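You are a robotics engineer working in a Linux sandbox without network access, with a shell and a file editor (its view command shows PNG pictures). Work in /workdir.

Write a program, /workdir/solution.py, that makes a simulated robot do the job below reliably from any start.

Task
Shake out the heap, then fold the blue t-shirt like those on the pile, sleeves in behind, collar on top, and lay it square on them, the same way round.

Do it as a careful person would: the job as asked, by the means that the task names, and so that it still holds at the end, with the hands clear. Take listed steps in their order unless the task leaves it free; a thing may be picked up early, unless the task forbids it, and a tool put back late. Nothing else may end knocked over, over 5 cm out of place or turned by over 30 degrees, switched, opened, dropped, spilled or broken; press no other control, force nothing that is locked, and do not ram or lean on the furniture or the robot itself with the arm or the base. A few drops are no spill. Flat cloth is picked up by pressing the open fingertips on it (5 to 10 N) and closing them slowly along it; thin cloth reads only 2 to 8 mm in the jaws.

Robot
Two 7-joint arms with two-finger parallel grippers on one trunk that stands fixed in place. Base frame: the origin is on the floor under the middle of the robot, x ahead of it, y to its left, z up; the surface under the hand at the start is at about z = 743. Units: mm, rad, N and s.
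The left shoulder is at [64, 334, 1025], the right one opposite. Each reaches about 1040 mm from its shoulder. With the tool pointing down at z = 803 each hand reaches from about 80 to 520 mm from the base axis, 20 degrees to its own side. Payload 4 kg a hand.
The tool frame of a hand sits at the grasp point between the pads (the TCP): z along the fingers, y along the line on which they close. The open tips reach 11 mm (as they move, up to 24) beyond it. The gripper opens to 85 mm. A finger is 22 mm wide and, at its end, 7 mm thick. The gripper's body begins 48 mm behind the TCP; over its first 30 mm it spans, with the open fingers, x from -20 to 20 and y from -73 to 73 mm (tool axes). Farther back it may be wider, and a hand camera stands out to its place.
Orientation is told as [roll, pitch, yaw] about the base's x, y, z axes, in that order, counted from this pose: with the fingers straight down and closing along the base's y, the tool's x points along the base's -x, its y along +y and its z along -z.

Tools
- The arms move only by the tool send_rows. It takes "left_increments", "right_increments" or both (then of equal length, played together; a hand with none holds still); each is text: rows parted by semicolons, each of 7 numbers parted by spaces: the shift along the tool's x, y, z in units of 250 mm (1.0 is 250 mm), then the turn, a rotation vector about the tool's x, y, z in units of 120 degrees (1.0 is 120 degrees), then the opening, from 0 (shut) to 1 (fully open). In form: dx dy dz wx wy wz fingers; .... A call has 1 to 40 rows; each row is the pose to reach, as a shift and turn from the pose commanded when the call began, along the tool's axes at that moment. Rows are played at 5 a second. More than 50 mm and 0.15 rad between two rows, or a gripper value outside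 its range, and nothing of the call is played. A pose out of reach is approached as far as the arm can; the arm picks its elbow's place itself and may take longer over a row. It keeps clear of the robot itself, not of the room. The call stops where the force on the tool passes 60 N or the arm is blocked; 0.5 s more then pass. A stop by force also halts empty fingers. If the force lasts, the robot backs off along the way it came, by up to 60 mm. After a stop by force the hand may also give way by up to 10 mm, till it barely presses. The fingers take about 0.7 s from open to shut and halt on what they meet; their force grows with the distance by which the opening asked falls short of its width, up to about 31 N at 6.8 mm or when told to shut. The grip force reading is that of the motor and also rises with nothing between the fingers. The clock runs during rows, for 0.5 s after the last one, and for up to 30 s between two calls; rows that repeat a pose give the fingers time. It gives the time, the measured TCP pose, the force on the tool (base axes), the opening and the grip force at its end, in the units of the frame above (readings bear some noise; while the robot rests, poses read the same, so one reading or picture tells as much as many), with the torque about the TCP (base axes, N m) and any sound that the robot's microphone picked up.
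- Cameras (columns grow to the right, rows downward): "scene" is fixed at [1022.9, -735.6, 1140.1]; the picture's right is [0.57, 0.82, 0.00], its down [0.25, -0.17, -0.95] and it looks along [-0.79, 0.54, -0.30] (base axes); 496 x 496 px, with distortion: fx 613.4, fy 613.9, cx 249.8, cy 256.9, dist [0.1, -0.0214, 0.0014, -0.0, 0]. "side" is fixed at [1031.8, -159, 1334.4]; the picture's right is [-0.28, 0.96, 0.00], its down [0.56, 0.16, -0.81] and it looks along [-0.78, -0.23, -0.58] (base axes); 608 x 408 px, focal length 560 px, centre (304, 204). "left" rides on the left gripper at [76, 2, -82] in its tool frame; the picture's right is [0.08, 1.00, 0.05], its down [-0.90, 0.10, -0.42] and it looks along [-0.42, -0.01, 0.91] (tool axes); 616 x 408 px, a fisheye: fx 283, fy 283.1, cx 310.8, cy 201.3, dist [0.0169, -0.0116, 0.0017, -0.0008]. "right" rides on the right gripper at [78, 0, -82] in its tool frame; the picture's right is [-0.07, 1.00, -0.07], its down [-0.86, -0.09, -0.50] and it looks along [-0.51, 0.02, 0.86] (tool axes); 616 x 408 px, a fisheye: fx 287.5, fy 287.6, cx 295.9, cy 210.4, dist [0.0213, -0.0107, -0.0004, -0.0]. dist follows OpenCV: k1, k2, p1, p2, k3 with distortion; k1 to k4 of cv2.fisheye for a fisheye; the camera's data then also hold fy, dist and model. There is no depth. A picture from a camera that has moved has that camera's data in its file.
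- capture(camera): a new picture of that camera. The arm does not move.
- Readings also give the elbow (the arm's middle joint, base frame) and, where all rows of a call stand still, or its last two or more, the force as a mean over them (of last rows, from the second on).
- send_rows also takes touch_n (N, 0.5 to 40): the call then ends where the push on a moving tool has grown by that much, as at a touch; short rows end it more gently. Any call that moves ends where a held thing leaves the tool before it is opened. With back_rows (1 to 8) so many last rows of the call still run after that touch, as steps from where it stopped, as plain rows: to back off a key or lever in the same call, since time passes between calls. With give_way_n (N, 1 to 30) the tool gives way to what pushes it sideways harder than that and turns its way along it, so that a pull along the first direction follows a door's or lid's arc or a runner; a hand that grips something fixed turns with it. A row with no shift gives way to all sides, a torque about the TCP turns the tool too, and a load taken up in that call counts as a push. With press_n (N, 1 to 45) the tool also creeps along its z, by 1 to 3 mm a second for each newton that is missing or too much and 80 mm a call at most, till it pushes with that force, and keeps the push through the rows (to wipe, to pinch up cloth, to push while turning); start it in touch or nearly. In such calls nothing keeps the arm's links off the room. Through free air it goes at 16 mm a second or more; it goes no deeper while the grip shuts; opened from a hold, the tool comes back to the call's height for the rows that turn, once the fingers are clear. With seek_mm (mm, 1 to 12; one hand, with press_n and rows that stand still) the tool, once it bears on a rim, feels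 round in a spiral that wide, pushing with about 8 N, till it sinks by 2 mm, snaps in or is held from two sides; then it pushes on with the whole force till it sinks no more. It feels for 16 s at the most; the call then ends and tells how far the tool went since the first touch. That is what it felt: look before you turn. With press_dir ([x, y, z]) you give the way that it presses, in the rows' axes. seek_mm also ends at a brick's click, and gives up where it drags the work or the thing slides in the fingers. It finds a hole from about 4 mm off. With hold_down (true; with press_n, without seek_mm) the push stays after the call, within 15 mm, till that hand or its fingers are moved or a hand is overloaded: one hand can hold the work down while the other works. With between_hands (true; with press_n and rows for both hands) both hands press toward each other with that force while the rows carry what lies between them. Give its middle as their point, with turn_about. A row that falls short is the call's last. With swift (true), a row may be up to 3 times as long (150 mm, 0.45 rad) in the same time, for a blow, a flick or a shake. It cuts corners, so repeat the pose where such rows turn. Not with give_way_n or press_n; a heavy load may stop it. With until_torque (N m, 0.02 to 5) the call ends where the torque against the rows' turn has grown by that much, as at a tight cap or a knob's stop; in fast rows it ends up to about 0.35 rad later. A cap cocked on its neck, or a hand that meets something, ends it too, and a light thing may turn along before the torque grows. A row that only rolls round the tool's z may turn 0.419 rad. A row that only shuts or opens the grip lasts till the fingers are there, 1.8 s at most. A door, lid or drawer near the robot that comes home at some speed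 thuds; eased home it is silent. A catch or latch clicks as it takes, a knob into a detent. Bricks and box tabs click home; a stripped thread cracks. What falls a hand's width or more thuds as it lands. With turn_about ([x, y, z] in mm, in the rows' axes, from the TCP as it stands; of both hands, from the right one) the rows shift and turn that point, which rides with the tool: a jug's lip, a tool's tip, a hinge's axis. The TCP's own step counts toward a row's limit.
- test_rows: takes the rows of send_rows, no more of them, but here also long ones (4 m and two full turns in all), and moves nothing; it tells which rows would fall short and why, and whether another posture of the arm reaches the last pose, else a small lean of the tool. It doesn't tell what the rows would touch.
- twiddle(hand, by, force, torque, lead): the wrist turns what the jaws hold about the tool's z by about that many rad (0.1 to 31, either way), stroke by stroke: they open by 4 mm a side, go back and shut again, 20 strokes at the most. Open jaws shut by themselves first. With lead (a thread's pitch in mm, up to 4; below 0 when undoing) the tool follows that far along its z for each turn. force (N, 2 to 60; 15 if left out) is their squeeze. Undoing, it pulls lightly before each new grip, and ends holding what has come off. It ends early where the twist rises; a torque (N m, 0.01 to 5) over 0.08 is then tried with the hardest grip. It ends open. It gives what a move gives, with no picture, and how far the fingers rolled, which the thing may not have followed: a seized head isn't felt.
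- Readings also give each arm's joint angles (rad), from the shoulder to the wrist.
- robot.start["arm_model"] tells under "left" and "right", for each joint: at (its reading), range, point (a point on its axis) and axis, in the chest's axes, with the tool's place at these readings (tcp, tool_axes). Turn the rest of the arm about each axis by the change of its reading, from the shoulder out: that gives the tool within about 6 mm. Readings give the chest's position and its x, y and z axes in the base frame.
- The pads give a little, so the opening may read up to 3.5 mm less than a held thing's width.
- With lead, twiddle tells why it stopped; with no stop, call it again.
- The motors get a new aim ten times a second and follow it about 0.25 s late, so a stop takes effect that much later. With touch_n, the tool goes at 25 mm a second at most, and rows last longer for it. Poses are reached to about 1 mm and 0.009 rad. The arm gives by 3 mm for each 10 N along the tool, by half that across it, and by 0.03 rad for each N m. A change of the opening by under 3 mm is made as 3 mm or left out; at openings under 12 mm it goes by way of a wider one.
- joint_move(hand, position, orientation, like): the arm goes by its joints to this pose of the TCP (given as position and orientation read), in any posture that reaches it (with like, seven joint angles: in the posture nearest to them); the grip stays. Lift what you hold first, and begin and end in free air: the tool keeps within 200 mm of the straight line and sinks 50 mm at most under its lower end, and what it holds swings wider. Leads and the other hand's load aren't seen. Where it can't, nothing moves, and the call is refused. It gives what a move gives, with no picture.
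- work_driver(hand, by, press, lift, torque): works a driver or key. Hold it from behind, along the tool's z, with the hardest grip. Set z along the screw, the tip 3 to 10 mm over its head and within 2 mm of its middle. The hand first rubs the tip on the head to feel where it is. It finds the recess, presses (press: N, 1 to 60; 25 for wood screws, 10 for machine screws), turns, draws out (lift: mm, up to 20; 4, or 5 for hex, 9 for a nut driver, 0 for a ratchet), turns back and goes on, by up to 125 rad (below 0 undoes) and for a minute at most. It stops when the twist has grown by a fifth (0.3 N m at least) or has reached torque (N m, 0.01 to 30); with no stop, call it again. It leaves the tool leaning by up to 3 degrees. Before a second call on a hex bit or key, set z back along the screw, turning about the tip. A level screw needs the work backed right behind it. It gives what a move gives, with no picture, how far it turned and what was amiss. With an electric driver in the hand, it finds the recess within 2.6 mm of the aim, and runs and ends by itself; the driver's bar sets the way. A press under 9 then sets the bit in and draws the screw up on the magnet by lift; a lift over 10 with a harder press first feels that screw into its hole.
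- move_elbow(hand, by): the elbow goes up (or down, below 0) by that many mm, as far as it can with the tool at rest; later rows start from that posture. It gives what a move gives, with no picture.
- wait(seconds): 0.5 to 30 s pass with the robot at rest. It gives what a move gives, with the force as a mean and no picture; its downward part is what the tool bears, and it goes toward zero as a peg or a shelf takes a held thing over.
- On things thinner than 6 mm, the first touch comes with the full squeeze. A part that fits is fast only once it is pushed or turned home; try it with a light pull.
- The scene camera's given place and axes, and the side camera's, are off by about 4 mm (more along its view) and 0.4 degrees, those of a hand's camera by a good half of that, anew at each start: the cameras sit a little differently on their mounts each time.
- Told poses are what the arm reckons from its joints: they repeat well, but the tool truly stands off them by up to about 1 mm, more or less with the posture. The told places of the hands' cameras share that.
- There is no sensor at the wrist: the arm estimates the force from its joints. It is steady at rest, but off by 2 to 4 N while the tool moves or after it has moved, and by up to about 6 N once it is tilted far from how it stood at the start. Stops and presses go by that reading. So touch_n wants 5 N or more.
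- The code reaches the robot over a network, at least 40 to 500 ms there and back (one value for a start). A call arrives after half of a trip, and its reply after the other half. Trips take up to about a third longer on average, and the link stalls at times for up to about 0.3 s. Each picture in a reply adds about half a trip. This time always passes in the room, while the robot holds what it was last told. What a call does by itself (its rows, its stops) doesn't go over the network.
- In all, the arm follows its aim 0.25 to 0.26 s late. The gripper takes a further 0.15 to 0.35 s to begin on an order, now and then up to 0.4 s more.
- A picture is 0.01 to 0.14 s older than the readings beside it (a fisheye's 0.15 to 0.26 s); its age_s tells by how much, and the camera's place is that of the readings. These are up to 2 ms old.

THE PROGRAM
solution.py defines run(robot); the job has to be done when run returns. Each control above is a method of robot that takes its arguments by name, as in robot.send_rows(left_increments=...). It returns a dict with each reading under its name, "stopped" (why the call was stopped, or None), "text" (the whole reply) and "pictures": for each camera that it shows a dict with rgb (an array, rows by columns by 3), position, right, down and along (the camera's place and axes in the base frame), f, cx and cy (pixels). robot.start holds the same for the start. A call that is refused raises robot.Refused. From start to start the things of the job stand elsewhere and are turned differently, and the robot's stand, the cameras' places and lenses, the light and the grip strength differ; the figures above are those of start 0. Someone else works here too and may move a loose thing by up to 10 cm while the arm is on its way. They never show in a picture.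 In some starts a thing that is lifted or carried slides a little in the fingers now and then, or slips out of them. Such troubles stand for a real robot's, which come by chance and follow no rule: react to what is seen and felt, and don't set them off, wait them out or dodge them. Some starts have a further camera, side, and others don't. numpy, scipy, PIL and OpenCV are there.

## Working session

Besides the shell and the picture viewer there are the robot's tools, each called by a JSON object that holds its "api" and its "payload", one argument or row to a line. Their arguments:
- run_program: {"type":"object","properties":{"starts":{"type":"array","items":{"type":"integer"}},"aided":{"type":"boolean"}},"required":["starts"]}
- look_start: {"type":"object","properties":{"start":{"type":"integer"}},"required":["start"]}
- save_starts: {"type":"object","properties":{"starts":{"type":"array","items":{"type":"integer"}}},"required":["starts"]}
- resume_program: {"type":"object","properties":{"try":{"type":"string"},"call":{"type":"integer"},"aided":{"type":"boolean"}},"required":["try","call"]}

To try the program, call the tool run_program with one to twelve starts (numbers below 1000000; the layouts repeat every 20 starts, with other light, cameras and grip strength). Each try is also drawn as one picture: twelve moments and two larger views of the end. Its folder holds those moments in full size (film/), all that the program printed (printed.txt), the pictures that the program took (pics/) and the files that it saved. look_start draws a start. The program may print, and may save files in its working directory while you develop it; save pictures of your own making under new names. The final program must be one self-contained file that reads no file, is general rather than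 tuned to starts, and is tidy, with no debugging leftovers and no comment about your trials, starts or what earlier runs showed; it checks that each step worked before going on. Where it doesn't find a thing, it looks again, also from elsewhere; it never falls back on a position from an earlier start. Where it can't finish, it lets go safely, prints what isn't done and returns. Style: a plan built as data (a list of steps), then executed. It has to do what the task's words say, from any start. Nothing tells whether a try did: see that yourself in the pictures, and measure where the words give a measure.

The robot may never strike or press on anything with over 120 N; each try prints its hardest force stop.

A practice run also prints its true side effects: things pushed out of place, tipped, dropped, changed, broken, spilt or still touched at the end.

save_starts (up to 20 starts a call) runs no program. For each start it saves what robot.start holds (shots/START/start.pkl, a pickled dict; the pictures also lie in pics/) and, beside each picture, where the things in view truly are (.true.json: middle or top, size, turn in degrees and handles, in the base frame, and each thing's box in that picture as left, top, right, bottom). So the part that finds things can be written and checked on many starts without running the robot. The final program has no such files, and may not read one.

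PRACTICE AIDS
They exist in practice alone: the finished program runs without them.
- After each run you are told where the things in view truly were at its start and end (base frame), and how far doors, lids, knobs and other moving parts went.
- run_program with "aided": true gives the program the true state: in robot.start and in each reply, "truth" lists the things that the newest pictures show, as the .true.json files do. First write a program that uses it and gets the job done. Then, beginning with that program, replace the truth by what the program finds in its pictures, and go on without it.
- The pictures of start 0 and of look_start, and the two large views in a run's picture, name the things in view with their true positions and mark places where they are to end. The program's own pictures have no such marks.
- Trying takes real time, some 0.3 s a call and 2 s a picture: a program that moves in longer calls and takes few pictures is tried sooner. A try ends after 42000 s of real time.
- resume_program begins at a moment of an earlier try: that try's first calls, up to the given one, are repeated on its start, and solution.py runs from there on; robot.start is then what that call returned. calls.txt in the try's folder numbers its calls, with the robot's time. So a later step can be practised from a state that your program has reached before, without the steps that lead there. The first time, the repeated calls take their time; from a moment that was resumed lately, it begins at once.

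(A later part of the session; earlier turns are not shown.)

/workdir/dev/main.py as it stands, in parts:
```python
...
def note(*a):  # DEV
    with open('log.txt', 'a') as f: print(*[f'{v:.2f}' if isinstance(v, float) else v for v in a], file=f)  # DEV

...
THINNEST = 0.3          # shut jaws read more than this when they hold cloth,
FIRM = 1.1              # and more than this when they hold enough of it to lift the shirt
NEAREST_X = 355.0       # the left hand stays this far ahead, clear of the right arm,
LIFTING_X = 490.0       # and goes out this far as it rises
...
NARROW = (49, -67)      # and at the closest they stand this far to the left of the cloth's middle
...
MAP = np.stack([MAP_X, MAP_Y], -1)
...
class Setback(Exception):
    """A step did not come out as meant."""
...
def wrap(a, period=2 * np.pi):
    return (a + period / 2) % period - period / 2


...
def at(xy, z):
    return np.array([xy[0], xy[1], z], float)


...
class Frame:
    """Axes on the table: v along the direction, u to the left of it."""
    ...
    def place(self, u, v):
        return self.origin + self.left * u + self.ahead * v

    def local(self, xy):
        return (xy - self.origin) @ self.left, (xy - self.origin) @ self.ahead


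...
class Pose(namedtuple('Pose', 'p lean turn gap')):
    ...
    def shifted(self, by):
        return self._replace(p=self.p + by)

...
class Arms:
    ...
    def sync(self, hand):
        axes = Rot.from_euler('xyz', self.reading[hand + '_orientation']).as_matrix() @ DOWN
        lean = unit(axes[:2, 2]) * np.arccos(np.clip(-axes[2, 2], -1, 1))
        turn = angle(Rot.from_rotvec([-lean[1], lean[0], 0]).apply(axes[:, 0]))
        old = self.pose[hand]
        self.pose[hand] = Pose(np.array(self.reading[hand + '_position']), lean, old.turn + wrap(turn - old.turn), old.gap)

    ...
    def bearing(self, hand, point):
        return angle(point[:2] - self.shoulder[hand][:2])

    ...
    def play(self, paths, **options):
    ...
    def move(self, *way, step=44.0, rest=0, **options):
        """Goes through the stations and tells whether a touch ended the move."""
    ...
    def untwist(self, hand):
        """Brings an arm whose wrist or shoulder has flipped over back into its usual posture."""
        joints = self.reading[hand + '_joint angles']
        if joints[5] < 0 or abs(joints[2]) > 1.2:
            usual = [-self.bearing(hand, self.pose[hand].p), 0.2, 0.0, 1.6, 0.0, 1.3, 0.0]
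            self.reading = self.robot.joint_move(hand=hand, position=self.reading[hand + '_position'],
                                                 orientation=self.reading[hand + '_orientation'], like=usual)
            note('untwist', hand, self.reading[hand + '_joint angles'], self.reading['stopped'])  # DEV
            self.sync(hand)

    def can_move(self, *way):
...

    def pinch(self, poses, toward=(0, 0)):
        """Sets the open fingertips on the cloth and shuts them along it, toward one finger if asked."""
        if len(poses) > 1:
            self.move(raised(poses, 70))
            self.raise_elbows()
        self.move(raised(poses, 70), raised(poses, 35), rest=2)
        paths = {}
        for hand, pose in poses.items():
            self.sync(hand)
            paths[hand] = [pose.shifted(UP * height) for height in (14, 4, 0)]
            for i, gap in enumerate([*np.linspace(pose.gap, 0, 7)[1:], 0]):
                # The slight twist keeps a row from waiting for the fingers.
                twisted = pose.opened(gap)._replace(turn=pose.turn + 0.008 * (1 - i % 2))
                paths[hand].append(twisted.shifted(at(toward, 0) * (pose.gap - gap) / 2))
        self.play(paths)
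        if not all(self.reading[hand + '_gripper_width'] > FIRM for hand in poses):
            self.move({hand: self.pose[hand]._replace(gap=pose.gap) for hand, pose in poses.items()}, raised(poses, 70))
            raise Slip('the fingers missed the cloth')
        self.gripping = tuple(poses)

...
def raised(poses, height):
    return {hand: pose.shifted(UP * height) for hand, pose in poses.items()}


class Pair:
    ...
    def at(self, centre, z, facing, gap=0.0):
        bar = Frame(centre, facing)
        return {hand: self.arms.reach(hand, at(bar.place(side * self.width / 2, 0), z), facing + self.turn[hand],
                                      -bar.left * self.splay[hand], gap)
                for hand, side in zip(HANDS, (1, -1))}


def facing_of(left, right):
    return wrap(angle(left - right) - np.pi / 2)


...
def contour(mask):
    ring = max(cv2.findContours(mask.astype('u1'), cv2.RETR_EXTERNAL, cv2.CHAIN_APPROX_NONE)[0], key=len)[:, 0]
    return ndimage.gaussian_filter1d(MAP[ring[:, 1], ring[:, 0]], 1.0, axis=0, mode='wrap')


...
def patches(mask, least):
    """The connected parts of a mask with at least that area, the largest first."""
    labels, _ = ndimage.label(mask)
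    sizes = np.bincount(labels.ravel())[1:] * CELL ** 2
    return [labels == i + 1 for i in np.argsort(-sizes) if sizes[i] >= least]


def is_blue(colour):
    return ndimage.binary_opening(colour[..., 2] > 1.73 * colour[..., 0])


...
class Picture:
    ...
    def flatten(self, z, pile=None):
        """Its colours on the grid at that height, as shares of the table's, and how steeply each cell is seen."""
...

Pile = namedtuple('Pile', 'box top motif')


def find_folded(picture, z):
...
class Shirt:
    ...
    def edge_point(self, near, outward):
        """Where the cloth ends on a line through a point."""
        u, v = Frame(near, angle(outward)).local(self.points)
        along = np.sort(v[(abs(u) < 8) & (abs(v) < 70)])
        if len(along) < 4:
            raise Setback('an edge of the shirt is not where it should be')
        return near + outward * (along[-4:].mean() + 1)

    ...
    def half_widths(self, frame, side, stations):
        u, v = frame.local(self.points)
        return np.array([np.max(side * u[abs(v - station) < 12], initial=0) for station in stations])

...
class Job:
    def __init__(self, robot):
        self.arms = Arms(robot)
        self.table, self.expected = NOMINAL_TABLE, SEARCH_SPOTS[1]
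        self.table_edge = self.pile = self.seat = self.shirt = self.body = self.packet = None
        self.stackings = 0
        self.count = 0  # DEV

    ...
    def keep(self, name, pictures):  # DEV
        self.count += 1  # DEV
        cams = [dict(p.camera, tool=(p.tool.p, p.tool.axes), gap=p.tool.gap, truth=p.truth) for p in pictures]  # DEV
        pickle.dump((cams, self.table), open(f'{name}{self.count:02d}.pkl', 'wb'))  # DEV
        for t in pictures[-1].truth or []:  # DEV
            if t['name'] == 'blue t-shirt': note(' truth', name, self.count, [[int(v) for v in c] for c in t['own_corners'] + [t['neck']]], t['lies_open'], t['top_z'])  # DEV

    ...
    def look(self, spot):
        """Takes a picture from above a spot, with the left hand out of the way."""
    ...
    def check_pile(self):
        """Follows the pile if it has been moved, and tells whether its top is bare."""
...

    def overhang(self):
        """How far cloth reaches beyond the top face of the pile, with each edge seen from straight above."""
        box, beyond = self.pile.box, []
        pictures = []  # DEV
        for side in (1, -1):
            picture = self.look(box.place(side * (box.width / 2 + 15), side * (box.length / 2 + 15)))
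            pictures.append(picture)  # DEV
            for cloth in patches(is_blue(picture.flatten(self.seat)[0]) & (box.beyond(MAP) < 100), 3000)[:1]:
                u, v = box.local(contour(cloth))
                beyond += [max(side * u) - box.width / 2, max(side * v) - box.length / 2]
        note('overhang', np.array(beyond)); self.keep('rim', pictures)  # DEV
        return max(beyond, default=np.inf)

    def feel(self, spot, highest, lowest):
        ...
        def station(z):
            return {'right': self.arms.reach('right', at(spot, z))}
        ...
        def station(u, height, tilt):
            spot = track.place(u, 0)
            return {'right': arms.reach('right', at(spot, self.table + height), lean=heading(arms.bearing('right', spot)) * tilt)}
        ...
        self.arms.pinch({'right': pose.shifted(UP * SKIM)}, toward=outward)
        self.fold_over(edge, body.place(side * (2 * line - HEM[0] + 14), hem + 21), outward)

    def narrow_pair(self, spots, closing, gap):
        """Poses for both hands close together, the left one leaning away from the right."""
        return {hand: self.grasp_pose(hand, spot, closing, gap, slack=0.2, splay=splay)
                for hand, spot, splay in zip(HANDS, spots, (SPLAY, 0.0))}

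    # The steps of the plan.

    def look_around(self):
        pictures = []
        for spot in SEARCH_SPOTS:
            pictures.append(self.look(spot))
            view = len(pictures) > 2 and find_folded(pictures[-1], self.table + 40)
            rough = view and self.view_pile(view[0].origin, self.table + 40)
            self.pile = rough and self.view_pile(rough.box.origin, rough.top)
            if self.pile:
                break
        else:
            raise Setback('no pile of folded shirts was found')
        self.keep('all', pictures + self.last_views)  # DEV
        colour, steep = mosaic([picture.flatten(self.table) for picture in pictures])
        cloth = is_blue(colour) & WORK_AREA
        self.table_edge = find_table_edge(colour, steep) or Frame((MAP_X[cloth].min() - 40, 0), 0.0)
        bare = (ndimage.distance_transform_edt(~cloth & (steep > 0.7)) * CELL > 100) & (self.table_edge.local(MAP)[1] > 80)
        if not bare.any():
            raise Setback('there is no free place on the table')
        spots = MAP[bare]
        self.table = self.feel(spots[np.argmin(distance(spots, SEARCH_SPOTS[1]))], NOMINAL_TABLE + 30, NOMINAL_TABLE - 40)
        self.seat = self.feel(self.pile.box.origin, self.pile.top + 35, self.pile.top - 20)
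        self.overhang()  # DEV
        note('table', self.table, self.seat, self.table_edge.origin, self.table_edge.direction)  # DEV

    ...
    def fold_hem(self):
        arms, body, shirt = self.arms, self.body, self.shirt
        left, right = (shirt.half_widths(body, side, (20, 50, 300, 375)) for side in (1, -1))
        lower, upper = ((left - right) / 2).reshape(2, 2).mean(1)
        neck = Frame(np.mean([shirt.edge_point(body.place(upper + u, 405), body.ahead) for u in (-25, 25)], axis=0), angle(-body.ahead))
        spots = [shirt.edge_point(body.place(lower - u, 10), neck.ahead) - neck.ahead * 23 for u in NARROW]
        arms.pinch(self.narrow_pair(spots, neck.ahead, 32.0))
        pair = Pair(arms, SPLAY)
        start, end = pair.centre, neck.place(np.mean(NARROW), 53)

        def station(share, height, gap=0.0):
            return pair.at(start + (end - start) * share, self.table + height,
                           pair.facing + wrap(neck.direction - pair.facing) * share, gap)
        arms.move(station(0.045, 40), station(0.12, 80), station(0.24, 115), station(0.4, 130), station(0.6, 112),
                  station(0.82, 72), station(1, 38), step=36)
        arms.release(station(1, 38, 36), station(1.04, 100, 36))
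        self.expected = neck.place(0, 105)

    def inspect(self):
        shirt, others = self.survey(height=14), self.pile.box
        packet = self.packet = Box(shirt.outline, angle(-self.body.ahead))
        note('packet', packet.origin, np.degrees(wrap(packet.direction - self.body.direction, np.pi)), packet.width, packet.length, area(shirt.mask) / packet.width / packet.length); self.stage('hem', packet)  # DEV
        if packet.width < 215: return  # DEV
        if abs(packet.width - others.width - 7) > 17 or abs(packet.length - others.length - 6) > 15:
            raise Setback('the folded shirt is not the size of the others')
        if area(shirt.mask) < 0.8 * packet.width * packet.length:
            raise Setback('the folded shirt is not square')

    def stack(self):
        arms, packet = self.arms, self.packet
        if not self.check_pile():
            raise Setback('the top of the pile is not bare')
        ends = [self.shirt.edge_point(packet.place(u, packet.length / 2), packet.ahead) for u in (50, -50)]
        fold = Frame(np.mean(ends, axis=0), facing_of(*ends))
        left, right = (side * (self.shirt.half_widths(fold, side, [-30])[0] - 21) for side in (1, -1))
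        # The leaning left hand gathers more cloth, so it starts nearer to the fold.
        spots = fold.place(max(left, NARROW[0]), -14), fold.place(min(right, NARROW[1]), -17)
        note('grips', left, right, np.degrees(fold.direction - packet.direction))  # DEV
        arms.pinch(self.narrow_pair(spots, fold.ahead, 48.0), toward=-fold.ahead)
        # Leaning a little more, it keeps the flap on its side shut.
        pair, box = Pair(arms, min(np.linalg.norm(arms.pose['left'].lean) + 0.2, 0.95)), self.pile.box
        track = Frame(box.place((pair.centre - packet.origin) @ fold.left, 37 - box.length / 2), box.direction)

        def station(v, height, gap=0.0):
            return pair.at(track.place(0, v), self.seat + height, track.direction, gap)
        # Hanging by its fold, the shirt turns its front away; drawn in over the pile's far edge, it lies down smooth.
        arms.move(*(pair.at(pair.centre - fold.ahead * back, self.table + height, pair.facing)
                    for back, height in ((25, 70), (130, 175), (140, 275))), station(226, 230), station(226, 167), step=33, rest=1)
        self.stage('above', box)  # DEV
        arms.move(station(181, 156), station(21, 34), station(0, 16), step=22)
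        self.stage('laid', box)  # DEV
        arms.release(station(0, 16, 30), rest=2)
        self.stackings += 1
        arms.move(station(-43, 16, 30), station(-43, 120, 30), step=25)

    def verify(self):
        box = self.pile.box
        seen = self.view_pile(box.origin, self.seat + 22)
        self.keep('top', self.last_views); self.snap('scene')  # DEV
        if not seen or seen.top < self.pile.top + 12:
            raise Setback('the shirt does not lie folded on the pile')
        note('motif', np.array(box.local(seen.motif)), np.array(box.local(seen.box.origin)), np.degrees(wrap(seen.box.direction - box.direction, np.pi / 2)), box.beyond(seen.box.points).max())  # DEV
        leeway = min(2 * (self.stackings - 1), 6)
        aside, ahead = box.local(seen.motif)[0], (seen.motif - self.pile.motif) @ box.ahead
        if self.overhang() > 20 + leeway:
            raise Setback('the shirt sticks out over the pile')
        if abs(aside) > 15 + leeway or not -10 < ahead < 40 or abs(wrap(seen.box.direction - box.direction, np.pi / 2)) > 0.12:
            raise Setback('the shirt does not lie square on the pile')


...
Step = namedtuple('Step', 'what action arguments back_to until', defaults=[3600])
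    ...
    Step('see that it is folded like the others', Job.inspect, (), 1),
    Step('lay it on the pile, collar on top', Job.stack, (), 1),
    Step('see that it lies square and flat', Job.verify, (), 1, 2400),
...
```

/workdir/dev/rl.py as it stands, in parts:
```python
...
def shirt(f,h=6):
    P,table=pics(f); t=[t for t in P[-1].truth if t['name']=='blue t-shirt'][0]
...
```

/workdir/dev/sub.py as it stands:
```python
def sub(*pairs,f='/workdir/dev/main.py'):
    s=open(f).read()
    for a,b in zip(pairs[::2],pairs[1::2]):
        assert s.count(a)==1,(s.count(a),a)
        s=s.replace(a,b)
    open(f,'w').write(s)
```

View /workdir/dev/o.png

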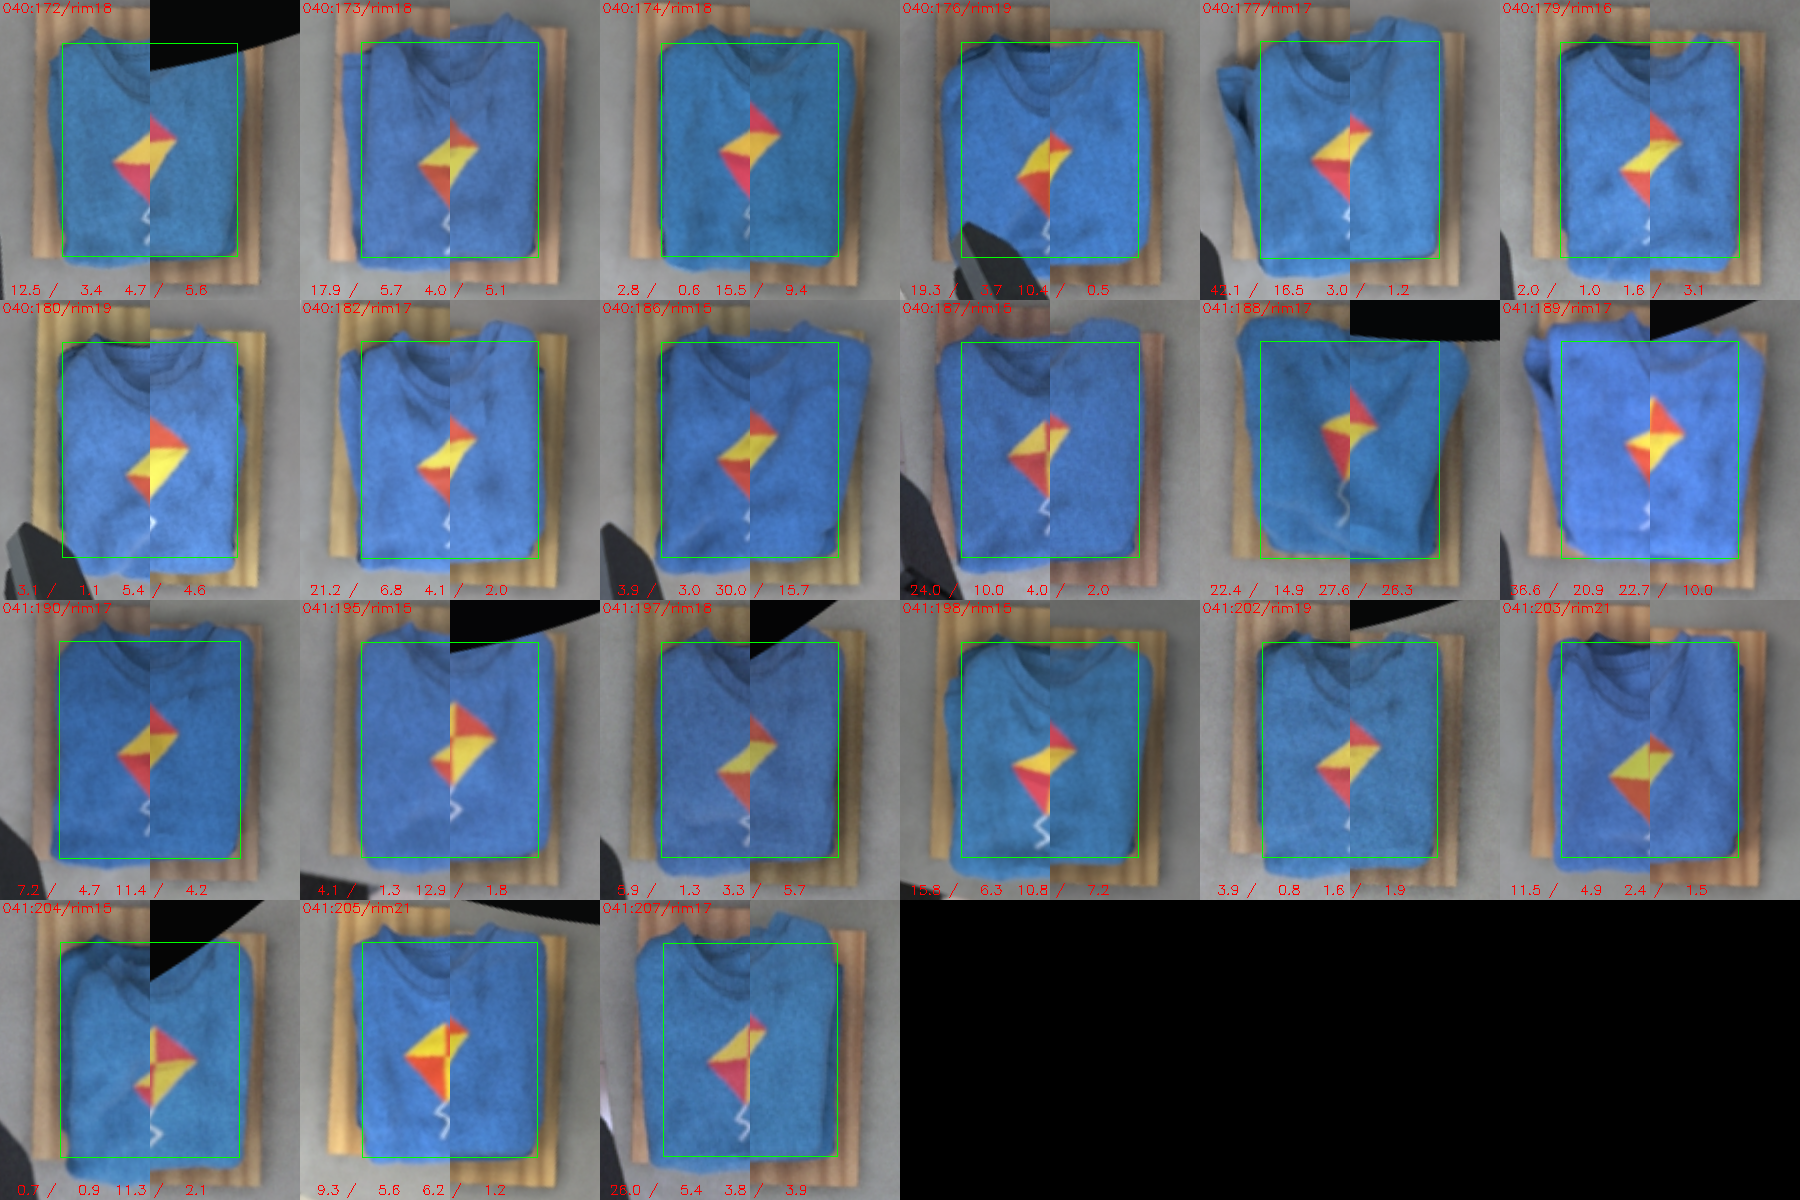

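```bash
cd /workdir/dev; cp main.py main_041.py; cat > /tmp/e.py <<'EOF'
from sub import sub
sub('''FIRM = 1.1              # and more than this when they hold enough of it to lift the shirt
''','''FIRM = 1.1              # more than this when they hold enough of it to lift the shirt,
ALL_LAYERS = 5.7        # and more than this when they hold every layer of the folded shirt
''')
sub('''        joints = self.reading[hand + '_joint angles']
        if joints[5] < 0 or abs(joints[2]) > 1.2:
            usual = [-self.bearing(hand, self.pose[hand].p), 0.2, 0.0, 1.6, 0.0, 1.3, 0.0]
            self.reading = self.robot.joint_move(hand=hand, position=self.reading[hand + '_position'],
                                                 orientation=self.reading[hand + '_orientation'], like=usual)
            note('untwist', hand, self.reading[hand + '_joint angles'], self.reading['stopped'])  # DEV
            self.sync(hand)
''','''        joints, pose = self.reading[hand + '_joint angles'], self.pose[hand]
        if joints[5] > 0 and abs(joints[2]) < 1.2:
            return
        goal = {name: self.reading[f'{hand}_{name}'] for name in ('position', 'orientation')}
        usual = [-self.bearing(hand, pose.p), 0.2, 0.0, 1.6, 0.0, 1.3, 0.0]
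        for elsewhere in ((0, 0, 100), (150, 0, 100), (0, 0, 0)):
            try:
                self.reading = self.robot.joint_move(hand=hand, like=usual, **goal)
                note('untwist', hand, elsewhere, self.reading[hand + '_joint angles'], self.reading['stopped'])  # DEV
                self.sync(hand)
                return
            except self.robot.Refused:
                self.move({hand: pose.shifted(elsewhere)})
''')
sub('''    def pinch(self, poses, toward=(0, 0)):''','''    def pinch(self, poses, toward=(0, 0), least=FIRM):''')
sub('''        if not all(self.reading[hand + '_gripper_width'] > FIRM for hand in poses):
            self.move({hand: self.pose[hand]._replace(gap=pose.gap) for hand, pose in poses.items()}, raised(poses, 70))
''','''        if not all(self.reading[hand + '_gripper_width'] > least for hand in poses):
            self.play({hand: path[:1:-1] for hand, path in paths.items()})
            self.move(raised(poses, 70))
''')
sub('''self.table_edge = self.pile = self.seat = self.shirt''','''self.table_edge = self.pile = self.rim = self.seat = self.shirt''')
sub('''    def overhang(self):
        """How far cloth reaches beyond the top face of the pile, with each edge seen from straight above."""
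        box, beyond = self.pile.box, []
''','''    def view_rim(self):
        """How far the pile reaches to its sides and to its ends, seen from straight above them, and its largest bulge."""
        box, sides, ends, bulges = self.pile.box, [], [], []
''')
sub('''            for cloth in patches(is_blue(picture.flatten(self.seat)[0]) & (box.beyond(MAP) < 100), 3000)[:1]:
                u, v = box.local(contour(cloth))
                beyond += [max(side * u) - box.width / 2, max(side * v) - box.length / 2]
        note('overhang', np.array(beyond)); self.keep('rim', pictures)  # DEV
        return max(beyond, default=np.inf)
''','''            found = patches(is_blue(picture.flatten(self.seat)[0]) & (box.beyond(MAP) < 70), 20000)
            if not found:
                raise Setback('the pile is not in its place')
            u, v = side * np.array(box.local(contour(found[0])))
            sides.append(u.max())
            ends.append(v.max())
            bulges.append(u.max() - np.median(u[u > abs(v)]))
        note('overhang', np.array(sides) - box.width / 2, np.array(ends) - box.length / 2, np.array(bulges)); self.keep('rim', pictures)  # DEV
        return Rim(np.array(sides), np.array(ends), max(bulges))
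''')
sub('''Pile = namedtuple('Pile', 'box top motif')
''','''Pile = namedtuple('Pile', 'box top motif')
Rim = namedtuple('Rim', 'sides ends bulge')
''')
sub('''        self.overhang()  # DEV
''','')
sub('neck.place(np.mean(NARROW), 53)','neck.place(np.mean(NARROW), 63)')
sub('abs(packet.length - others.length - 6) > 15','abs(packet.length - others.length - 9) > 16')
sub('''    def stack(self):
        arms, packet = self.arms, self.packet
        if not self.check_pile():
            raise Setback('the top of the pile is not bare')
        ends = [self.shirt.edge_point(packet.place(u, packet.length / 2), packet.ahead) for u in (50, -50)]
        fold = Frame(np.mean(ends, axis=0), facing_of(*ends))
        left, right = (side * (self.shirt.half_widths(fold, side, [-30])[0] - 21) for side in (1, -1))
        # The leaning left hand gathers more cloth, so it starts nearer to the fold.
        spots = fold.place(max(left, NARROW[0]), -14), fold.place(min(right, NARROW[1]), -17)
        note('grips', left, right, np.degrees(fold.direction - packet.direction))  # DEV
        arms.pinch(self.narrow_pair(spots, fold.ahead, 48.0), toward=-fold.ahead)
        # Leaning a little more, it keeps the flap on its side shut.
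        pair, box''','''    def take_packet(self):
        if not self.check_pile():
            raise Setback('the top of the pile is not bare')
        self.rim = self.view_rim()
        for inset in (21, 27, 24):
            try:
                return self.pinch_fold(inset)
            except Slip:
                note('THIN')  # DEV
                self.inspect()
        raise Setback('the fingers do not get all the layers')

    def stack(self):
        arms, packet = self.arms, self.packet
        # Leaning a little more, the left hand keeps the flap on its side shut.
        pair, box''')
sub('''        track = Frame(box.place((pair.centre - packet.origin) @ fold.left, 37 - box.length / 2), box.direction)
''','''        fold = Frame(pair.centre, pair.facing)
        track = Frame(box.place(-fold.local(packet.origin)[0], 33 - box.length / 2), box.direction)
''')
sub('''pair.at(pair.centre - fold.ahead * back, self.table + height, pair.facing)''','''pair.at(fold.place(0, -back), self.table + height, fold.direction)''')
sub('station(226, 230), station(226, 167)','station(228, 234), station(228, 171)')
sub('station(181, 156), station(21, 34)','station(184, 160), station(21, 34)')
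sub('''    # The steps of the plan.
''','''    def pinch_fold(self, inset):
        """Takes the folded shirt with both hands at its far edge, that far from its sides."""
        packet = self.packet
        ends = [self.shirt.edge_point(packet.place(u, packet.length / 2), packet.ahead) for u in (50, -50)]
        fold = Frame(np.mean(ends, axis=0), facing_of(*ends))
        left, right = (side * (self.shirt.half_widths(fold, side, [-30])[0] - inset) for side in (1, -1))
        # The leaning left hand gathers more cloth, so it starts nearer to the fold.
        spots = fold.place(max(left, NARROW[0]), -14), fold.place(min(right, NARROW[1]), -17)
        note('grips', left, right, np.degrees(fold.direction - packet.direction))  # DEV
        self.arms.pinch(self.narrow_pair(spots, fold.ahead, 48.0), toward=-fold.ahead, least=ALL_LAYERS)

    # The steps of the plan.
''')
sub('''        leeway = min(2 * (self.stackings - 1), 6)
        aside, ahead = box.local(seen.motif)[0], (seen.motif - self.pile.motif) @ box.ahead
        if self.overhang() > 20 + leeway:
            raise Setback('the shirt sticks out over the pile')
        if abs(aside) > 15 + leeway or not -10 < ahead < 40 or abs(wrap(seen.box.direction - box.direction, np.pi / 2)) > 0.12:
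''','''        rim, leeway = self.view_rim(), min(2 * (self.stackings - 1), 4)
        sides, ends = rim.sides - self.rim.sides, rim.ends - self.rim.ends
        if rim.bulge > 12 or max(sides.max() - 13, sides.sum() - 20, ends.max() - 15) > leeway:
            raise Setback('the shirt sticks out over the pile')
        aside, ahead = box.local(seen.motif)[0], (seen.motif - self.pile.motif) @ box.ahead
        if abs(aside) > 14 + leeway or not -7 < ahead < 40 or abs(wrap(seen.box.direction - box.direction, np.pi / 2)) > 0.1:
''')
sub('''    Step('lay it on the pile, collar on top',''','''    Step('take it by its fold', Job.take_packet, (), 1),
    Step('lay it on the pile, collar on top',''')
EOF
PYTHONPATH=. python3 /tmp/e.py; cd ..; cat dev/mk.sh; cat dev/dbg.py; cat dev/fake.py
```

```text
cd /workdir
if [ "$1" = final ]; then grep -v '# DEV$' dev/main.py | cat -s > /tmp/s.py; grep -v '# DEV$' dev/main.py > solution.py; else cat dev/main.py $1 > solution.py; fi
python3 -m py_compile solution.py
_pp=Job.pair_poses
def pp(self,*g):
    try: return _pp(self,*g)
    except Setback as e:
        note('no pair',g[0][0],g[1][0],e); raise
Job.pair_poses=pp
"""Kinematic stand-in with drawn pictures and a scripted cloth: catches crashes and unreachable poses."""
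import pickle, json, numpy as np, sys, os, importlib.util, inspect, cv2
from scipy.spatial.transform import Rotation as Rot
sp=importlib.util.spec_from_file_location('sol','/workdir/solution.py'); m=importlib.util.module_from_spec(sp); sp.loader.exec_module(m)
D=np.diag([-1.,1,-1])
class Fake:
    class Refused(Exception): pass
    def __init__(s,n=0):
        s.start=pickle.load(open(f'/workdir/shots/{n}/start.pkl','rb')); s.n=n
        T={t['name']:t for t in json.load(open(f'/workdir/shots/{n}/pics/000_left.true.json'))['things'][::-1]}
        s.cur=dict(s.start); s.table=T['pile board']['foot_top_z'][0]
        s.pile=m.Frame(T['pile board']['centre'][:2],np.radians(T['pile board']['yaw']+90))
        s.edge=[(290,0),(277,0),(320,.05),(345,.11),(280,0),(320,.02),(260,-.08),(370,.11),(240,-.1),(300,.04),(255,-.09),(295,-.05),(360,.11),(250,-.12),(335,.03),(365,.12),(385,.13),(350,.11),(310,.05),(310,0)][n]
        s.poly=np.array([(-80,-90),(90,-70),(70,90),(-70,70)])+s.pile.origin+(0,-330); s.motif=None; s.top=49; s.kv=-5
        c=s.start['pictures']['right']; p,R=s.tool('right'); s.mount={k:R.T@(np.array(c[k])-(p if k=='position' else 0)) for k in('position','right','down','along')}
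        v,u=np.indices(c['rgb'].shape[:2]); x,y=(u-c['cx'])/c['f'],(v-c['cy'])/c['fy']; r=np.hypot(x,y)+1e-9; th=r
        for _ in range(5): th=r/np.polyval([*c['dist'][::-1],1],th**2)
        s.rays=np.dstack([x/r*np.sin(th),y/r*np.sin(th),np.cos(th)])
    def tool(s,h): return np.array(s.cur[h+'_position']),Rot.from_euler('xyz',s.cur[h+'_orientation']).as_matrix()@D
    def move_elbow(s,**kw): return s.cur
    def test_rows(s,**kw): return {'text':'every row is in reach'}
    def send_rows(s,swift=False,touch_n=None,**kw):
        s.cur=dict(s.cur); s.cur['stopped']=None; lens=set()
        for h in ('left','right'):
            t=kw.get(h+'_increments')
            if not t: continue
            rows=np.array([[float(v) for v in r.split()] for r in t.split(';')]); assert len(rows)<=40; lens.add(len(rows)); assert 0<=rows[:,6].min() and rows[:,6].max()<=1
            p,R=p0,R0=s.tool(h)
            for r in rows:
                q=p0+R0@r[:3]*250; Q=R0@Rot.from_rotvec(r[3:6]*np.radians(120)).as_matrix()
                k=3 if swift else 1
                assert np.linalg.norm(q-p)<=50*k and Rot.from_matrix(R.T@Q).magnitude()<=0.15*k,(h,np.linalg.norm(q-p),Rot.from_matrix(R.T@Q).magnitude())
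                p,R=q,Q
                floor=s.table+24+(49 if np.linalg.norm(p[:2]-s.pile.origin)<80 else 0)
                if touch_n and (p[2]<floor or p[2]>1000 and np.linalg.norm(p-p0)>25):
                    s.cur['stopped']='the force on the tool changed by as much as was asked'; p[2]=max(p[2],floor); break
            s.cur[h+'_position']=list(p); s.cur[h+'_orientation']=list(Rot.from_matrix(R@D).as_euler('xyz')); s.cur[h+'_gripper_width']=round(max(4,r[6]*85),1)
        assert len(lens)==1
        s.cur['clock']+=len(rows)*.2+.7
        return s.cur
    def capture(s,camera):
        if camera!='right': return s.cur
        c=dict(s.start['pictures']['right']); p,R=s.tool('right')
        for k,v in s.mount.items(): c[k]=R@v+(p if k=='position' else 0)
        d=s.rays@np.array([c['right'],c['down'],c['along']]); e=c['position']
        on=lambda z: e[:2]+d[...,:2]*((z-e[2])/np.minimum(d[...,2],-1e-3))[...,None]
        im=np.zeros(d.shape,'u1')+np.array((150,145,130),'u1'); P=on(s.table); im[P[...,0]<s.edge[0]+(-500-P[...,1])*s.edge[1]]=220
        def rect(f,z,w,l,col,v0=0): u,v=f.local(on(s.table+z)); im[(abs(u)<w/2)&(abs(v-v0)<l/2)]=col
        rect(s.pile,8,230,280,(170,120,80))
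        if s.poly is not None:
            g=cv2.fillPoly(np.zeros(m.MAP_X.shape,'u1'),[np.column_stack(m.to_cell(s.poly)[::-1])],1); im[g[m.to_cell(on(s.table+6))]>0]=(50,100,170)
            if s.motif is not None: rect(m.Frame(s.motif,0),6,50,50,(240,120,40))
        rect(s.pile,s.top,178,212,(50,100,170)); rect(s.pile,s.top,50,50,(240,120,40),s.kv); rect(s.pile,s.top,6,40,(200,200,220),s.kv-70)
        return dict(s.cur,pictures={'right':dict(c,rgb=im)})
def play(n):
    f=Fake(n); real=m.Job.survey; rel=m.Arms.release; last={}
    def release(a,*w,**k):
        last.update({h:a.pose[h].tips[:2] for h in m.HANDS})
        S=inspect.stack(); fr=S[2] if S[1].function=='let_go' else S[1]
        if fr.function=='stack': f.poly=None; f.top=70; f.kv=-5
        change(fr)
        return rel(a,*w,**k)
    def change(fr):
        L=fr.frame.f_locals; j=L['self']
        if fr.function=='trail': t=m.Frame(last['right'],m.FACING); f.poly=np.array([t.place(*q) for q in((-20,0),(150,70),(370,70),(400,-60),(150,-70))]); f.motif=None
        if fr.function=='lay_out':
            t=m.Frame(last['left'],m.FACING); hold=L['hold'] or (m.HOLDS[int(os.environ.get('H',[1,4,3,7,5,9,1][n%7]))] if last.get('n') else None); last['n']=1
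            if hold:
                u,v=m.Frame(hold[0],m.angle(np.subtract(*hold[:2]))-np.pi/2).local(np.vstack([m.PATTERN,m.MOTIF])); k_=np.sign(v.mean())
                W=np.array([t.place(x+(0 if hold[0][1]==399 else 15),y*k_-22) for x,y in zip(u,v)]); f.poly=W[:-1]; f.motif=W[-1] if k_>0 else None
            else: f.poly=np.array([t.place(*q) for q in((15,-15),(-130,270),(-330,140),(-440,-10))])
        if fr.function in('fold_over','fold_hem'):
            u,v=j.body.local(m.resample(f.poly,10))
            if fr.function=='fold_hem': v=np.maximum(v,220)
            else: k_=np.sign(L['outward']@j.body.left); u=k_*np.minimum(k_*u,np.where((v<60)&(L['height']==25),125,90))
            f.poly=np.array([j.body.place(*q) for q in zip(u,v)])
    m.Arms.release=release
    m.run(f); m.Job.survey=real; m.Arms.release=rel
if __name__=='__main__':
    for n in map(int,sys.argv[1:]):
        os.system(f'rm -rf /tmp/fk/{n}'); os.makedirs(f'/tmp/fk/{n}'); os.chdir(f'/tmp/fk/{n}'); print(n,end=' '); play(n)
```

```bash
cd /workdir; sh dev/mk.sh dev/dbg.py; timeout 550 python3 dev/fake.py 11 8; grep -E "^(overhang|motif)" /tmp/fk/11/log.txt; cat > dev/x9.py <<'EOF'
def run(robot):
    job = Job(robot); arms = job.arms
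    job.look(np.array([578., -72]))
    for i in range(8):
        r = arms.reading
        try:
            arms.reading = robot.joint_move(hand='left', position=r['left_position'], orientation=r['left_orientation'], like=[1.0, 1.0, -1.4, 1.55, -2.6 if i % 2 else 2.6, -1.5, 2.6])
        except robot.Refused as e:
            print('flip refused', e); continue
        arms.sync('left'); a = arms.reading['left_joint angles']
        arms.untwist('left'); print(a, '->', arms.reading['left_joint angles'], round(arms.reading['clock']))
EOF
sh dev/mk.sh dev/x9.py
```

```text
11 Could not take it by its fold: the fingers do not get all the layers.
Could not take it by its fold: the fingers do not get all the layers.
Could not take it by its fold: the fingers do not get all the layers.
Could not take it by its fold: the fingers do not get all the layers.
Could not take it by its fold: the fingers do not get all the layers.
Could not take it by its fold: the fingers do not get all the layers.
Could not take it by its fold: the fingers do not get all the layers.
Could not take it by its fold: the fingers do not get all the layers.
Could not take it by its fold: the fingers do not get all the layers.
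Could not take it by its fold: the fingers do not get all the layers.
Could not take it by its fold: the fingers do not get all the layers.
Could not take it by its fold: the fingers do not get all the layers.
Not done: take it by its fold; lay it on the pile, collar on top; see that it lies square and flat.
8 Could not take it by its fold: the fingers do not get all the layers.
Could not take it by its fold: the fingers do not get all the layers.
Could not take it by its fold: the fingers do not get all the layers.
Could not take it by its fold: the fingers do not get all the layers.
Could not take it by its fold: the fingers do not get all the layers.
Could not take it by its fold: the fingers do not get all the layers.
Could not take it by its fold: the fingers do not get all the layers.
Could not take it by its fold: the fingers do not get all the layers.
Could not take it by its fold: the fingers do not get all the layers.
Could not take it by its fold: the fingers do not get all the layers.
Could not take it by its fold: the fingers do not get all the layers.
Could not take it by its fold: the fingers do not get all the layers.
Could not take it by its fold: the fingers do not get all the layers.
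Could not take it by its fold: the fingers do not get all the layers.
Not done: take it by its fold; lay it on the pile, collar on top; see that it lies square and flat.
overhang [-0. -0.] [ 0. -0.] [0.5 0.9]
overhang [-0.2 -0.1] [-0.  -0.2] [0.8 0.8]
overhang [ 0.1 -0.2] [ 0.  -0.1] [0.7 0.7]
overhang [-0.   0.2] [0.1 0. ] [0.7 0.9]
overhang [ 0.1 -0. ] [-0.  -0.1] [0.7 0.6]
overhang [ 0.  -0.2] [ 0.1 -0.3] [0.9 0.7]
overhang [-0.2  0. ] [ 0.  -0.3] [0.7 0.6]
overhang [-0.2 -0.1] [ 0.  -0.2] [0.7 0.6]
overhang [-0.  0.] [ 0.1 -0. ] [0.6 0.7]
overhang [-0.3  0. ] [ 0.  -0.6] [0.7 0.8]
overhang [-0.3  0. ] [ 0.  -0.6] [0.7 0.8]
overhang [-0.3 -0.2] [ 0.1 -0.1] [0.6 0.7]
```

{"api": "run_program", "payload": {
  "starts": [201,203],
  "aided": true
}}

```text
start 201: the program ran to its end; ended at 85 s after 13 calls; force stops 0; side effects: none; picture: runs/042_start201/film.png
truly, at the start (base frame, mm): blue t-shirt middle [537.0, -413.0, 763.0], its own corners (two of the hem, then the upper outer ends) [[505.0, -470.0, 737.0], [596.0, -462.0, 737.0], [629.0, -439.0, 736.0], [447.0, -437.0, 736.0]], the middle of its top edge [580.0, -321.0, 737.0], 20% lying open; folded blue t-shirt middle [578.0, -69.0, 774.0], turned -60.0 degrees; folded blue t-shirt middle [583.0, -67.0, 753.0], turned -62.0 degrees; pile board middle [580.0, -65.0, 739.0], turned -61.0 degrees
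truly, at the end (base frame, mm): blue t-shirt middle [537.0, -413.0, 763.0], its own corners (two of the hem, then the upper outer ends) [[505.0, -470.0, 737.0], [596.0, -462.0, 737.0], [629.0, -439.0, 736.0], [447.0, -437.0, 736.0]], the middle of its top edge [580.0, -321.0, 737.0], 20% lying open; folded blue t-shirt middle [578.0, -69.0, 774.0], turned -60.0 degrees; folded blue t-shirt middle [583.0, -67.0, 753.0], turned -62.0 degrees; pile board middle [580.0, -65.0, 739.0], turned -61.0 degrees
[0.066, 0.239, -0.026, 1.56, 0.003, 1.342, 0.01] -> [0.066, 0.239, -0.026, 1.56, 0.003, 1.342, 0.01] 11
[-0.756, 0.634, -1.482, 1.539, -2.508, -1.538, 2.519] -> [0.087, 0.236, 0.0, 1.564, -0.002, 1.339, 0.017] 33
[0.087, 0.236, 0.0, 1.564, -0.002, 1.339, 0.017] -> [0.087, 0.236, 0.0, 1.564, -0.002, 1.339, 0.017] 34
flip refused it found no way there; nothing moved
[0.087, 0.236, 0.0, 1.564, -0.002, 1.339, 0.017] -> [0.087, 0.236, 0.0, 1.564, -0.002, 1.339, 0.017] 36
[-0.752, 0.627, -1.47, 1.539, -2.515, -1.532, 2.527] -> [0.065, 0.236, -0.031, 1.566, 0.009, 1.335, 0.003] 61
[0.065, 0.236, -0.033, 1.566, 0.009, 1.335, 0.003] -> [0.065, 0.236, -0.033, 1.566, 0.009, 1.335, 0.003] 62
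[-0.754, 0.637, -1.485, 1.541, -2.503, -1.541, 2.508] -> [0.091, 0.234, 0.009, 1.569, -0.007, 1.335, 0.019] 85

start 203: the program ran to its end; ended at 94 s after 13 calls; force stops 0; side effects: none; picture: runs/042_start203/film.png
truly, at the start (base frame, mm): blue t-shirt middle [595.0, -310.0, 775.0], its own corners (two of the hem, then the upper outer ends) [[620.0, -249.0, 749.0], [530.0, -268.0, 749.0], [500.0, -295.0, 749.0], [681.0, -275.0, 749.0]], the middle of its top edge [563.0, -406.0, 749.0], 20% lying open; folded blue t-shirt middle [594.0, -33.0, 787.0], turned -54.0 degrees; folded blue t-shirt middle [599.0, -31.0, 765.0], turned -55.0 degrees; pile board middle [596.0, -29.0, 751.0], turned -54.0 degrees
truly, at the end (base frame, mm): blue t-shirt middle [595.0, -310.0, 775.0], its own corners (two of the hem, then the upper outer ends) [[620.0, -249.0, 749.0], [530.0, -268.0, 749.0], [500.0, -295.0, 749.0], [681.0, -275.0, 749.0]], the middle of its top edge [563.0, -406.0, 749.0], 20% lying open; folded blue t-shirt middle [594.0, -33.0, 787.0], turned -54.0 degrees; folded blue t-shirt middle [599.0, -31.0, 765.0], turned -55.0 degrees; pile board middle [596.0, -29.0, 751.0], turned -54.0 degrees
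[0.105, 0.236, 0.03, 1.562, -0.009, 1.342, 0.026] -> [0.105, 0.236, 0.03, 1.562, -0.009, 1.342, 0.026] 10
[-0.763, 0.632, -1.478, 1.538, -2.513, -1.538, 2.527] -> [0.08, 0.232, 0.0, 1.567, -0.002, 1.337, 0.023] 33
[0.08, 0.232, 0.0, 1.567, -0.002, 1.337, 0.023] -> [0.08, 0.232, 0.0, 1.567, -0.002, 1.337, 0.023] 34
flip refused it found no way there; nothing moved
[0.08, 0.232, 0.0, 1.567, -0.002, 1.337, 0.023] -> [0.08, 0.232, 0.0, 1.567, -0.002, 1.337, 0.023] 35
[-0.764, 0.627, -1.475, 1.539, -2.519, -1.532, 2.531] -> [0.049, 0.234, -0.04, 1.566, 0.005, 1.337, 0.012] 65
[0.049, 0.234, -0.04, 1.566, 0.005, 1.337, 0.012] -> [0.049, 0.234, -0.04, 1.566, 0.005, 1.337, 0.012] 66
[-0.768, 0.635, -1.489, 1.543, -2.51, -1.534, 2.52] -> [0.03, 0.236, -0.061, 1.566, 0.003, 1.337, 0.014] 94
```

```bash
cd /workdir; grep -h untwist runs/042*/log.txt; cd dev; sed -i 's/round(max(4,r\[6\]\*85),1)/round(max(np.random.choice([4,7,7]),r[6]*85),1)/' fake.py; cat > /tmp/e.py <<'EOF'
from sub import sub
sub('''        for inset in (21, 27, 24):
            try:
                return self.pinch_fold(inset)
            except Slip:
                note('THIN')  # DEV
                self.inspect()
        raise Setback('the fingers do not get all the layers')
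''','''        for inset in (21, 27):
            try:
                return self.pinch_fold(inset, ALL_LAYERS)
            except Slip:
                note('THIN')  # DEV
                self.inspect()
        return self.pinch_fold(24, FIRM)
''')
sub('def pinch_fold(self, inset):','def pinch_fold(self, inset, least):')
sub('least=ALL_LAYERS)','least=least)')
EOF
PYTHONPATH=. python3 /tmp/e.py; cd ..; sh dev/mk.sh dev/dbg.py; timeout 550 python3 dev/fake.py 11 8 15; grep -E "^(overhang|motif|THIN)" /tmp/fk/11/log.txt
```

```text
untwist left (0, 0, 100) [0.087, 0.236, 0.0, 1.564, -0.002, 1.339, 0.017] None
untwist left (0, 0, 100) [0.065, 0.236, -0.031, 1.566, 0.009, 1.335, 0.003] None
untwist left (0, 0, 100) [0.091, 0.234, 0.009, 1.569, -0.007, 1.335, 0.019] None
untwist left (0, 0, 100) [0.08, 0.232, 0.0, 1.567, -0.002, 1.337, 0.023] None
untwist left (0, 0, 100) [0.049, 0.234, -0.04, 1.566, 0.005, 1.337, 0.012] None
untwist left (0, 0, 100) [0.03, 0.236, -0.061, 1.566, 0.003, 1.337, 0.014] None
11 The shirt lies folded on the pile.
8 The shirt lies folded on the pile.
15 The shirt lies folded on the pile.
overhang [-0. -0.] [ 0. -0.] [0.5 0.9]
motif [ 0.2 -4.8] [ 0.1 -0.1] -0.00 0.28
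overhang [-0.6 -0.9] [-0.8 -0.6] [0.7 0.7]
```

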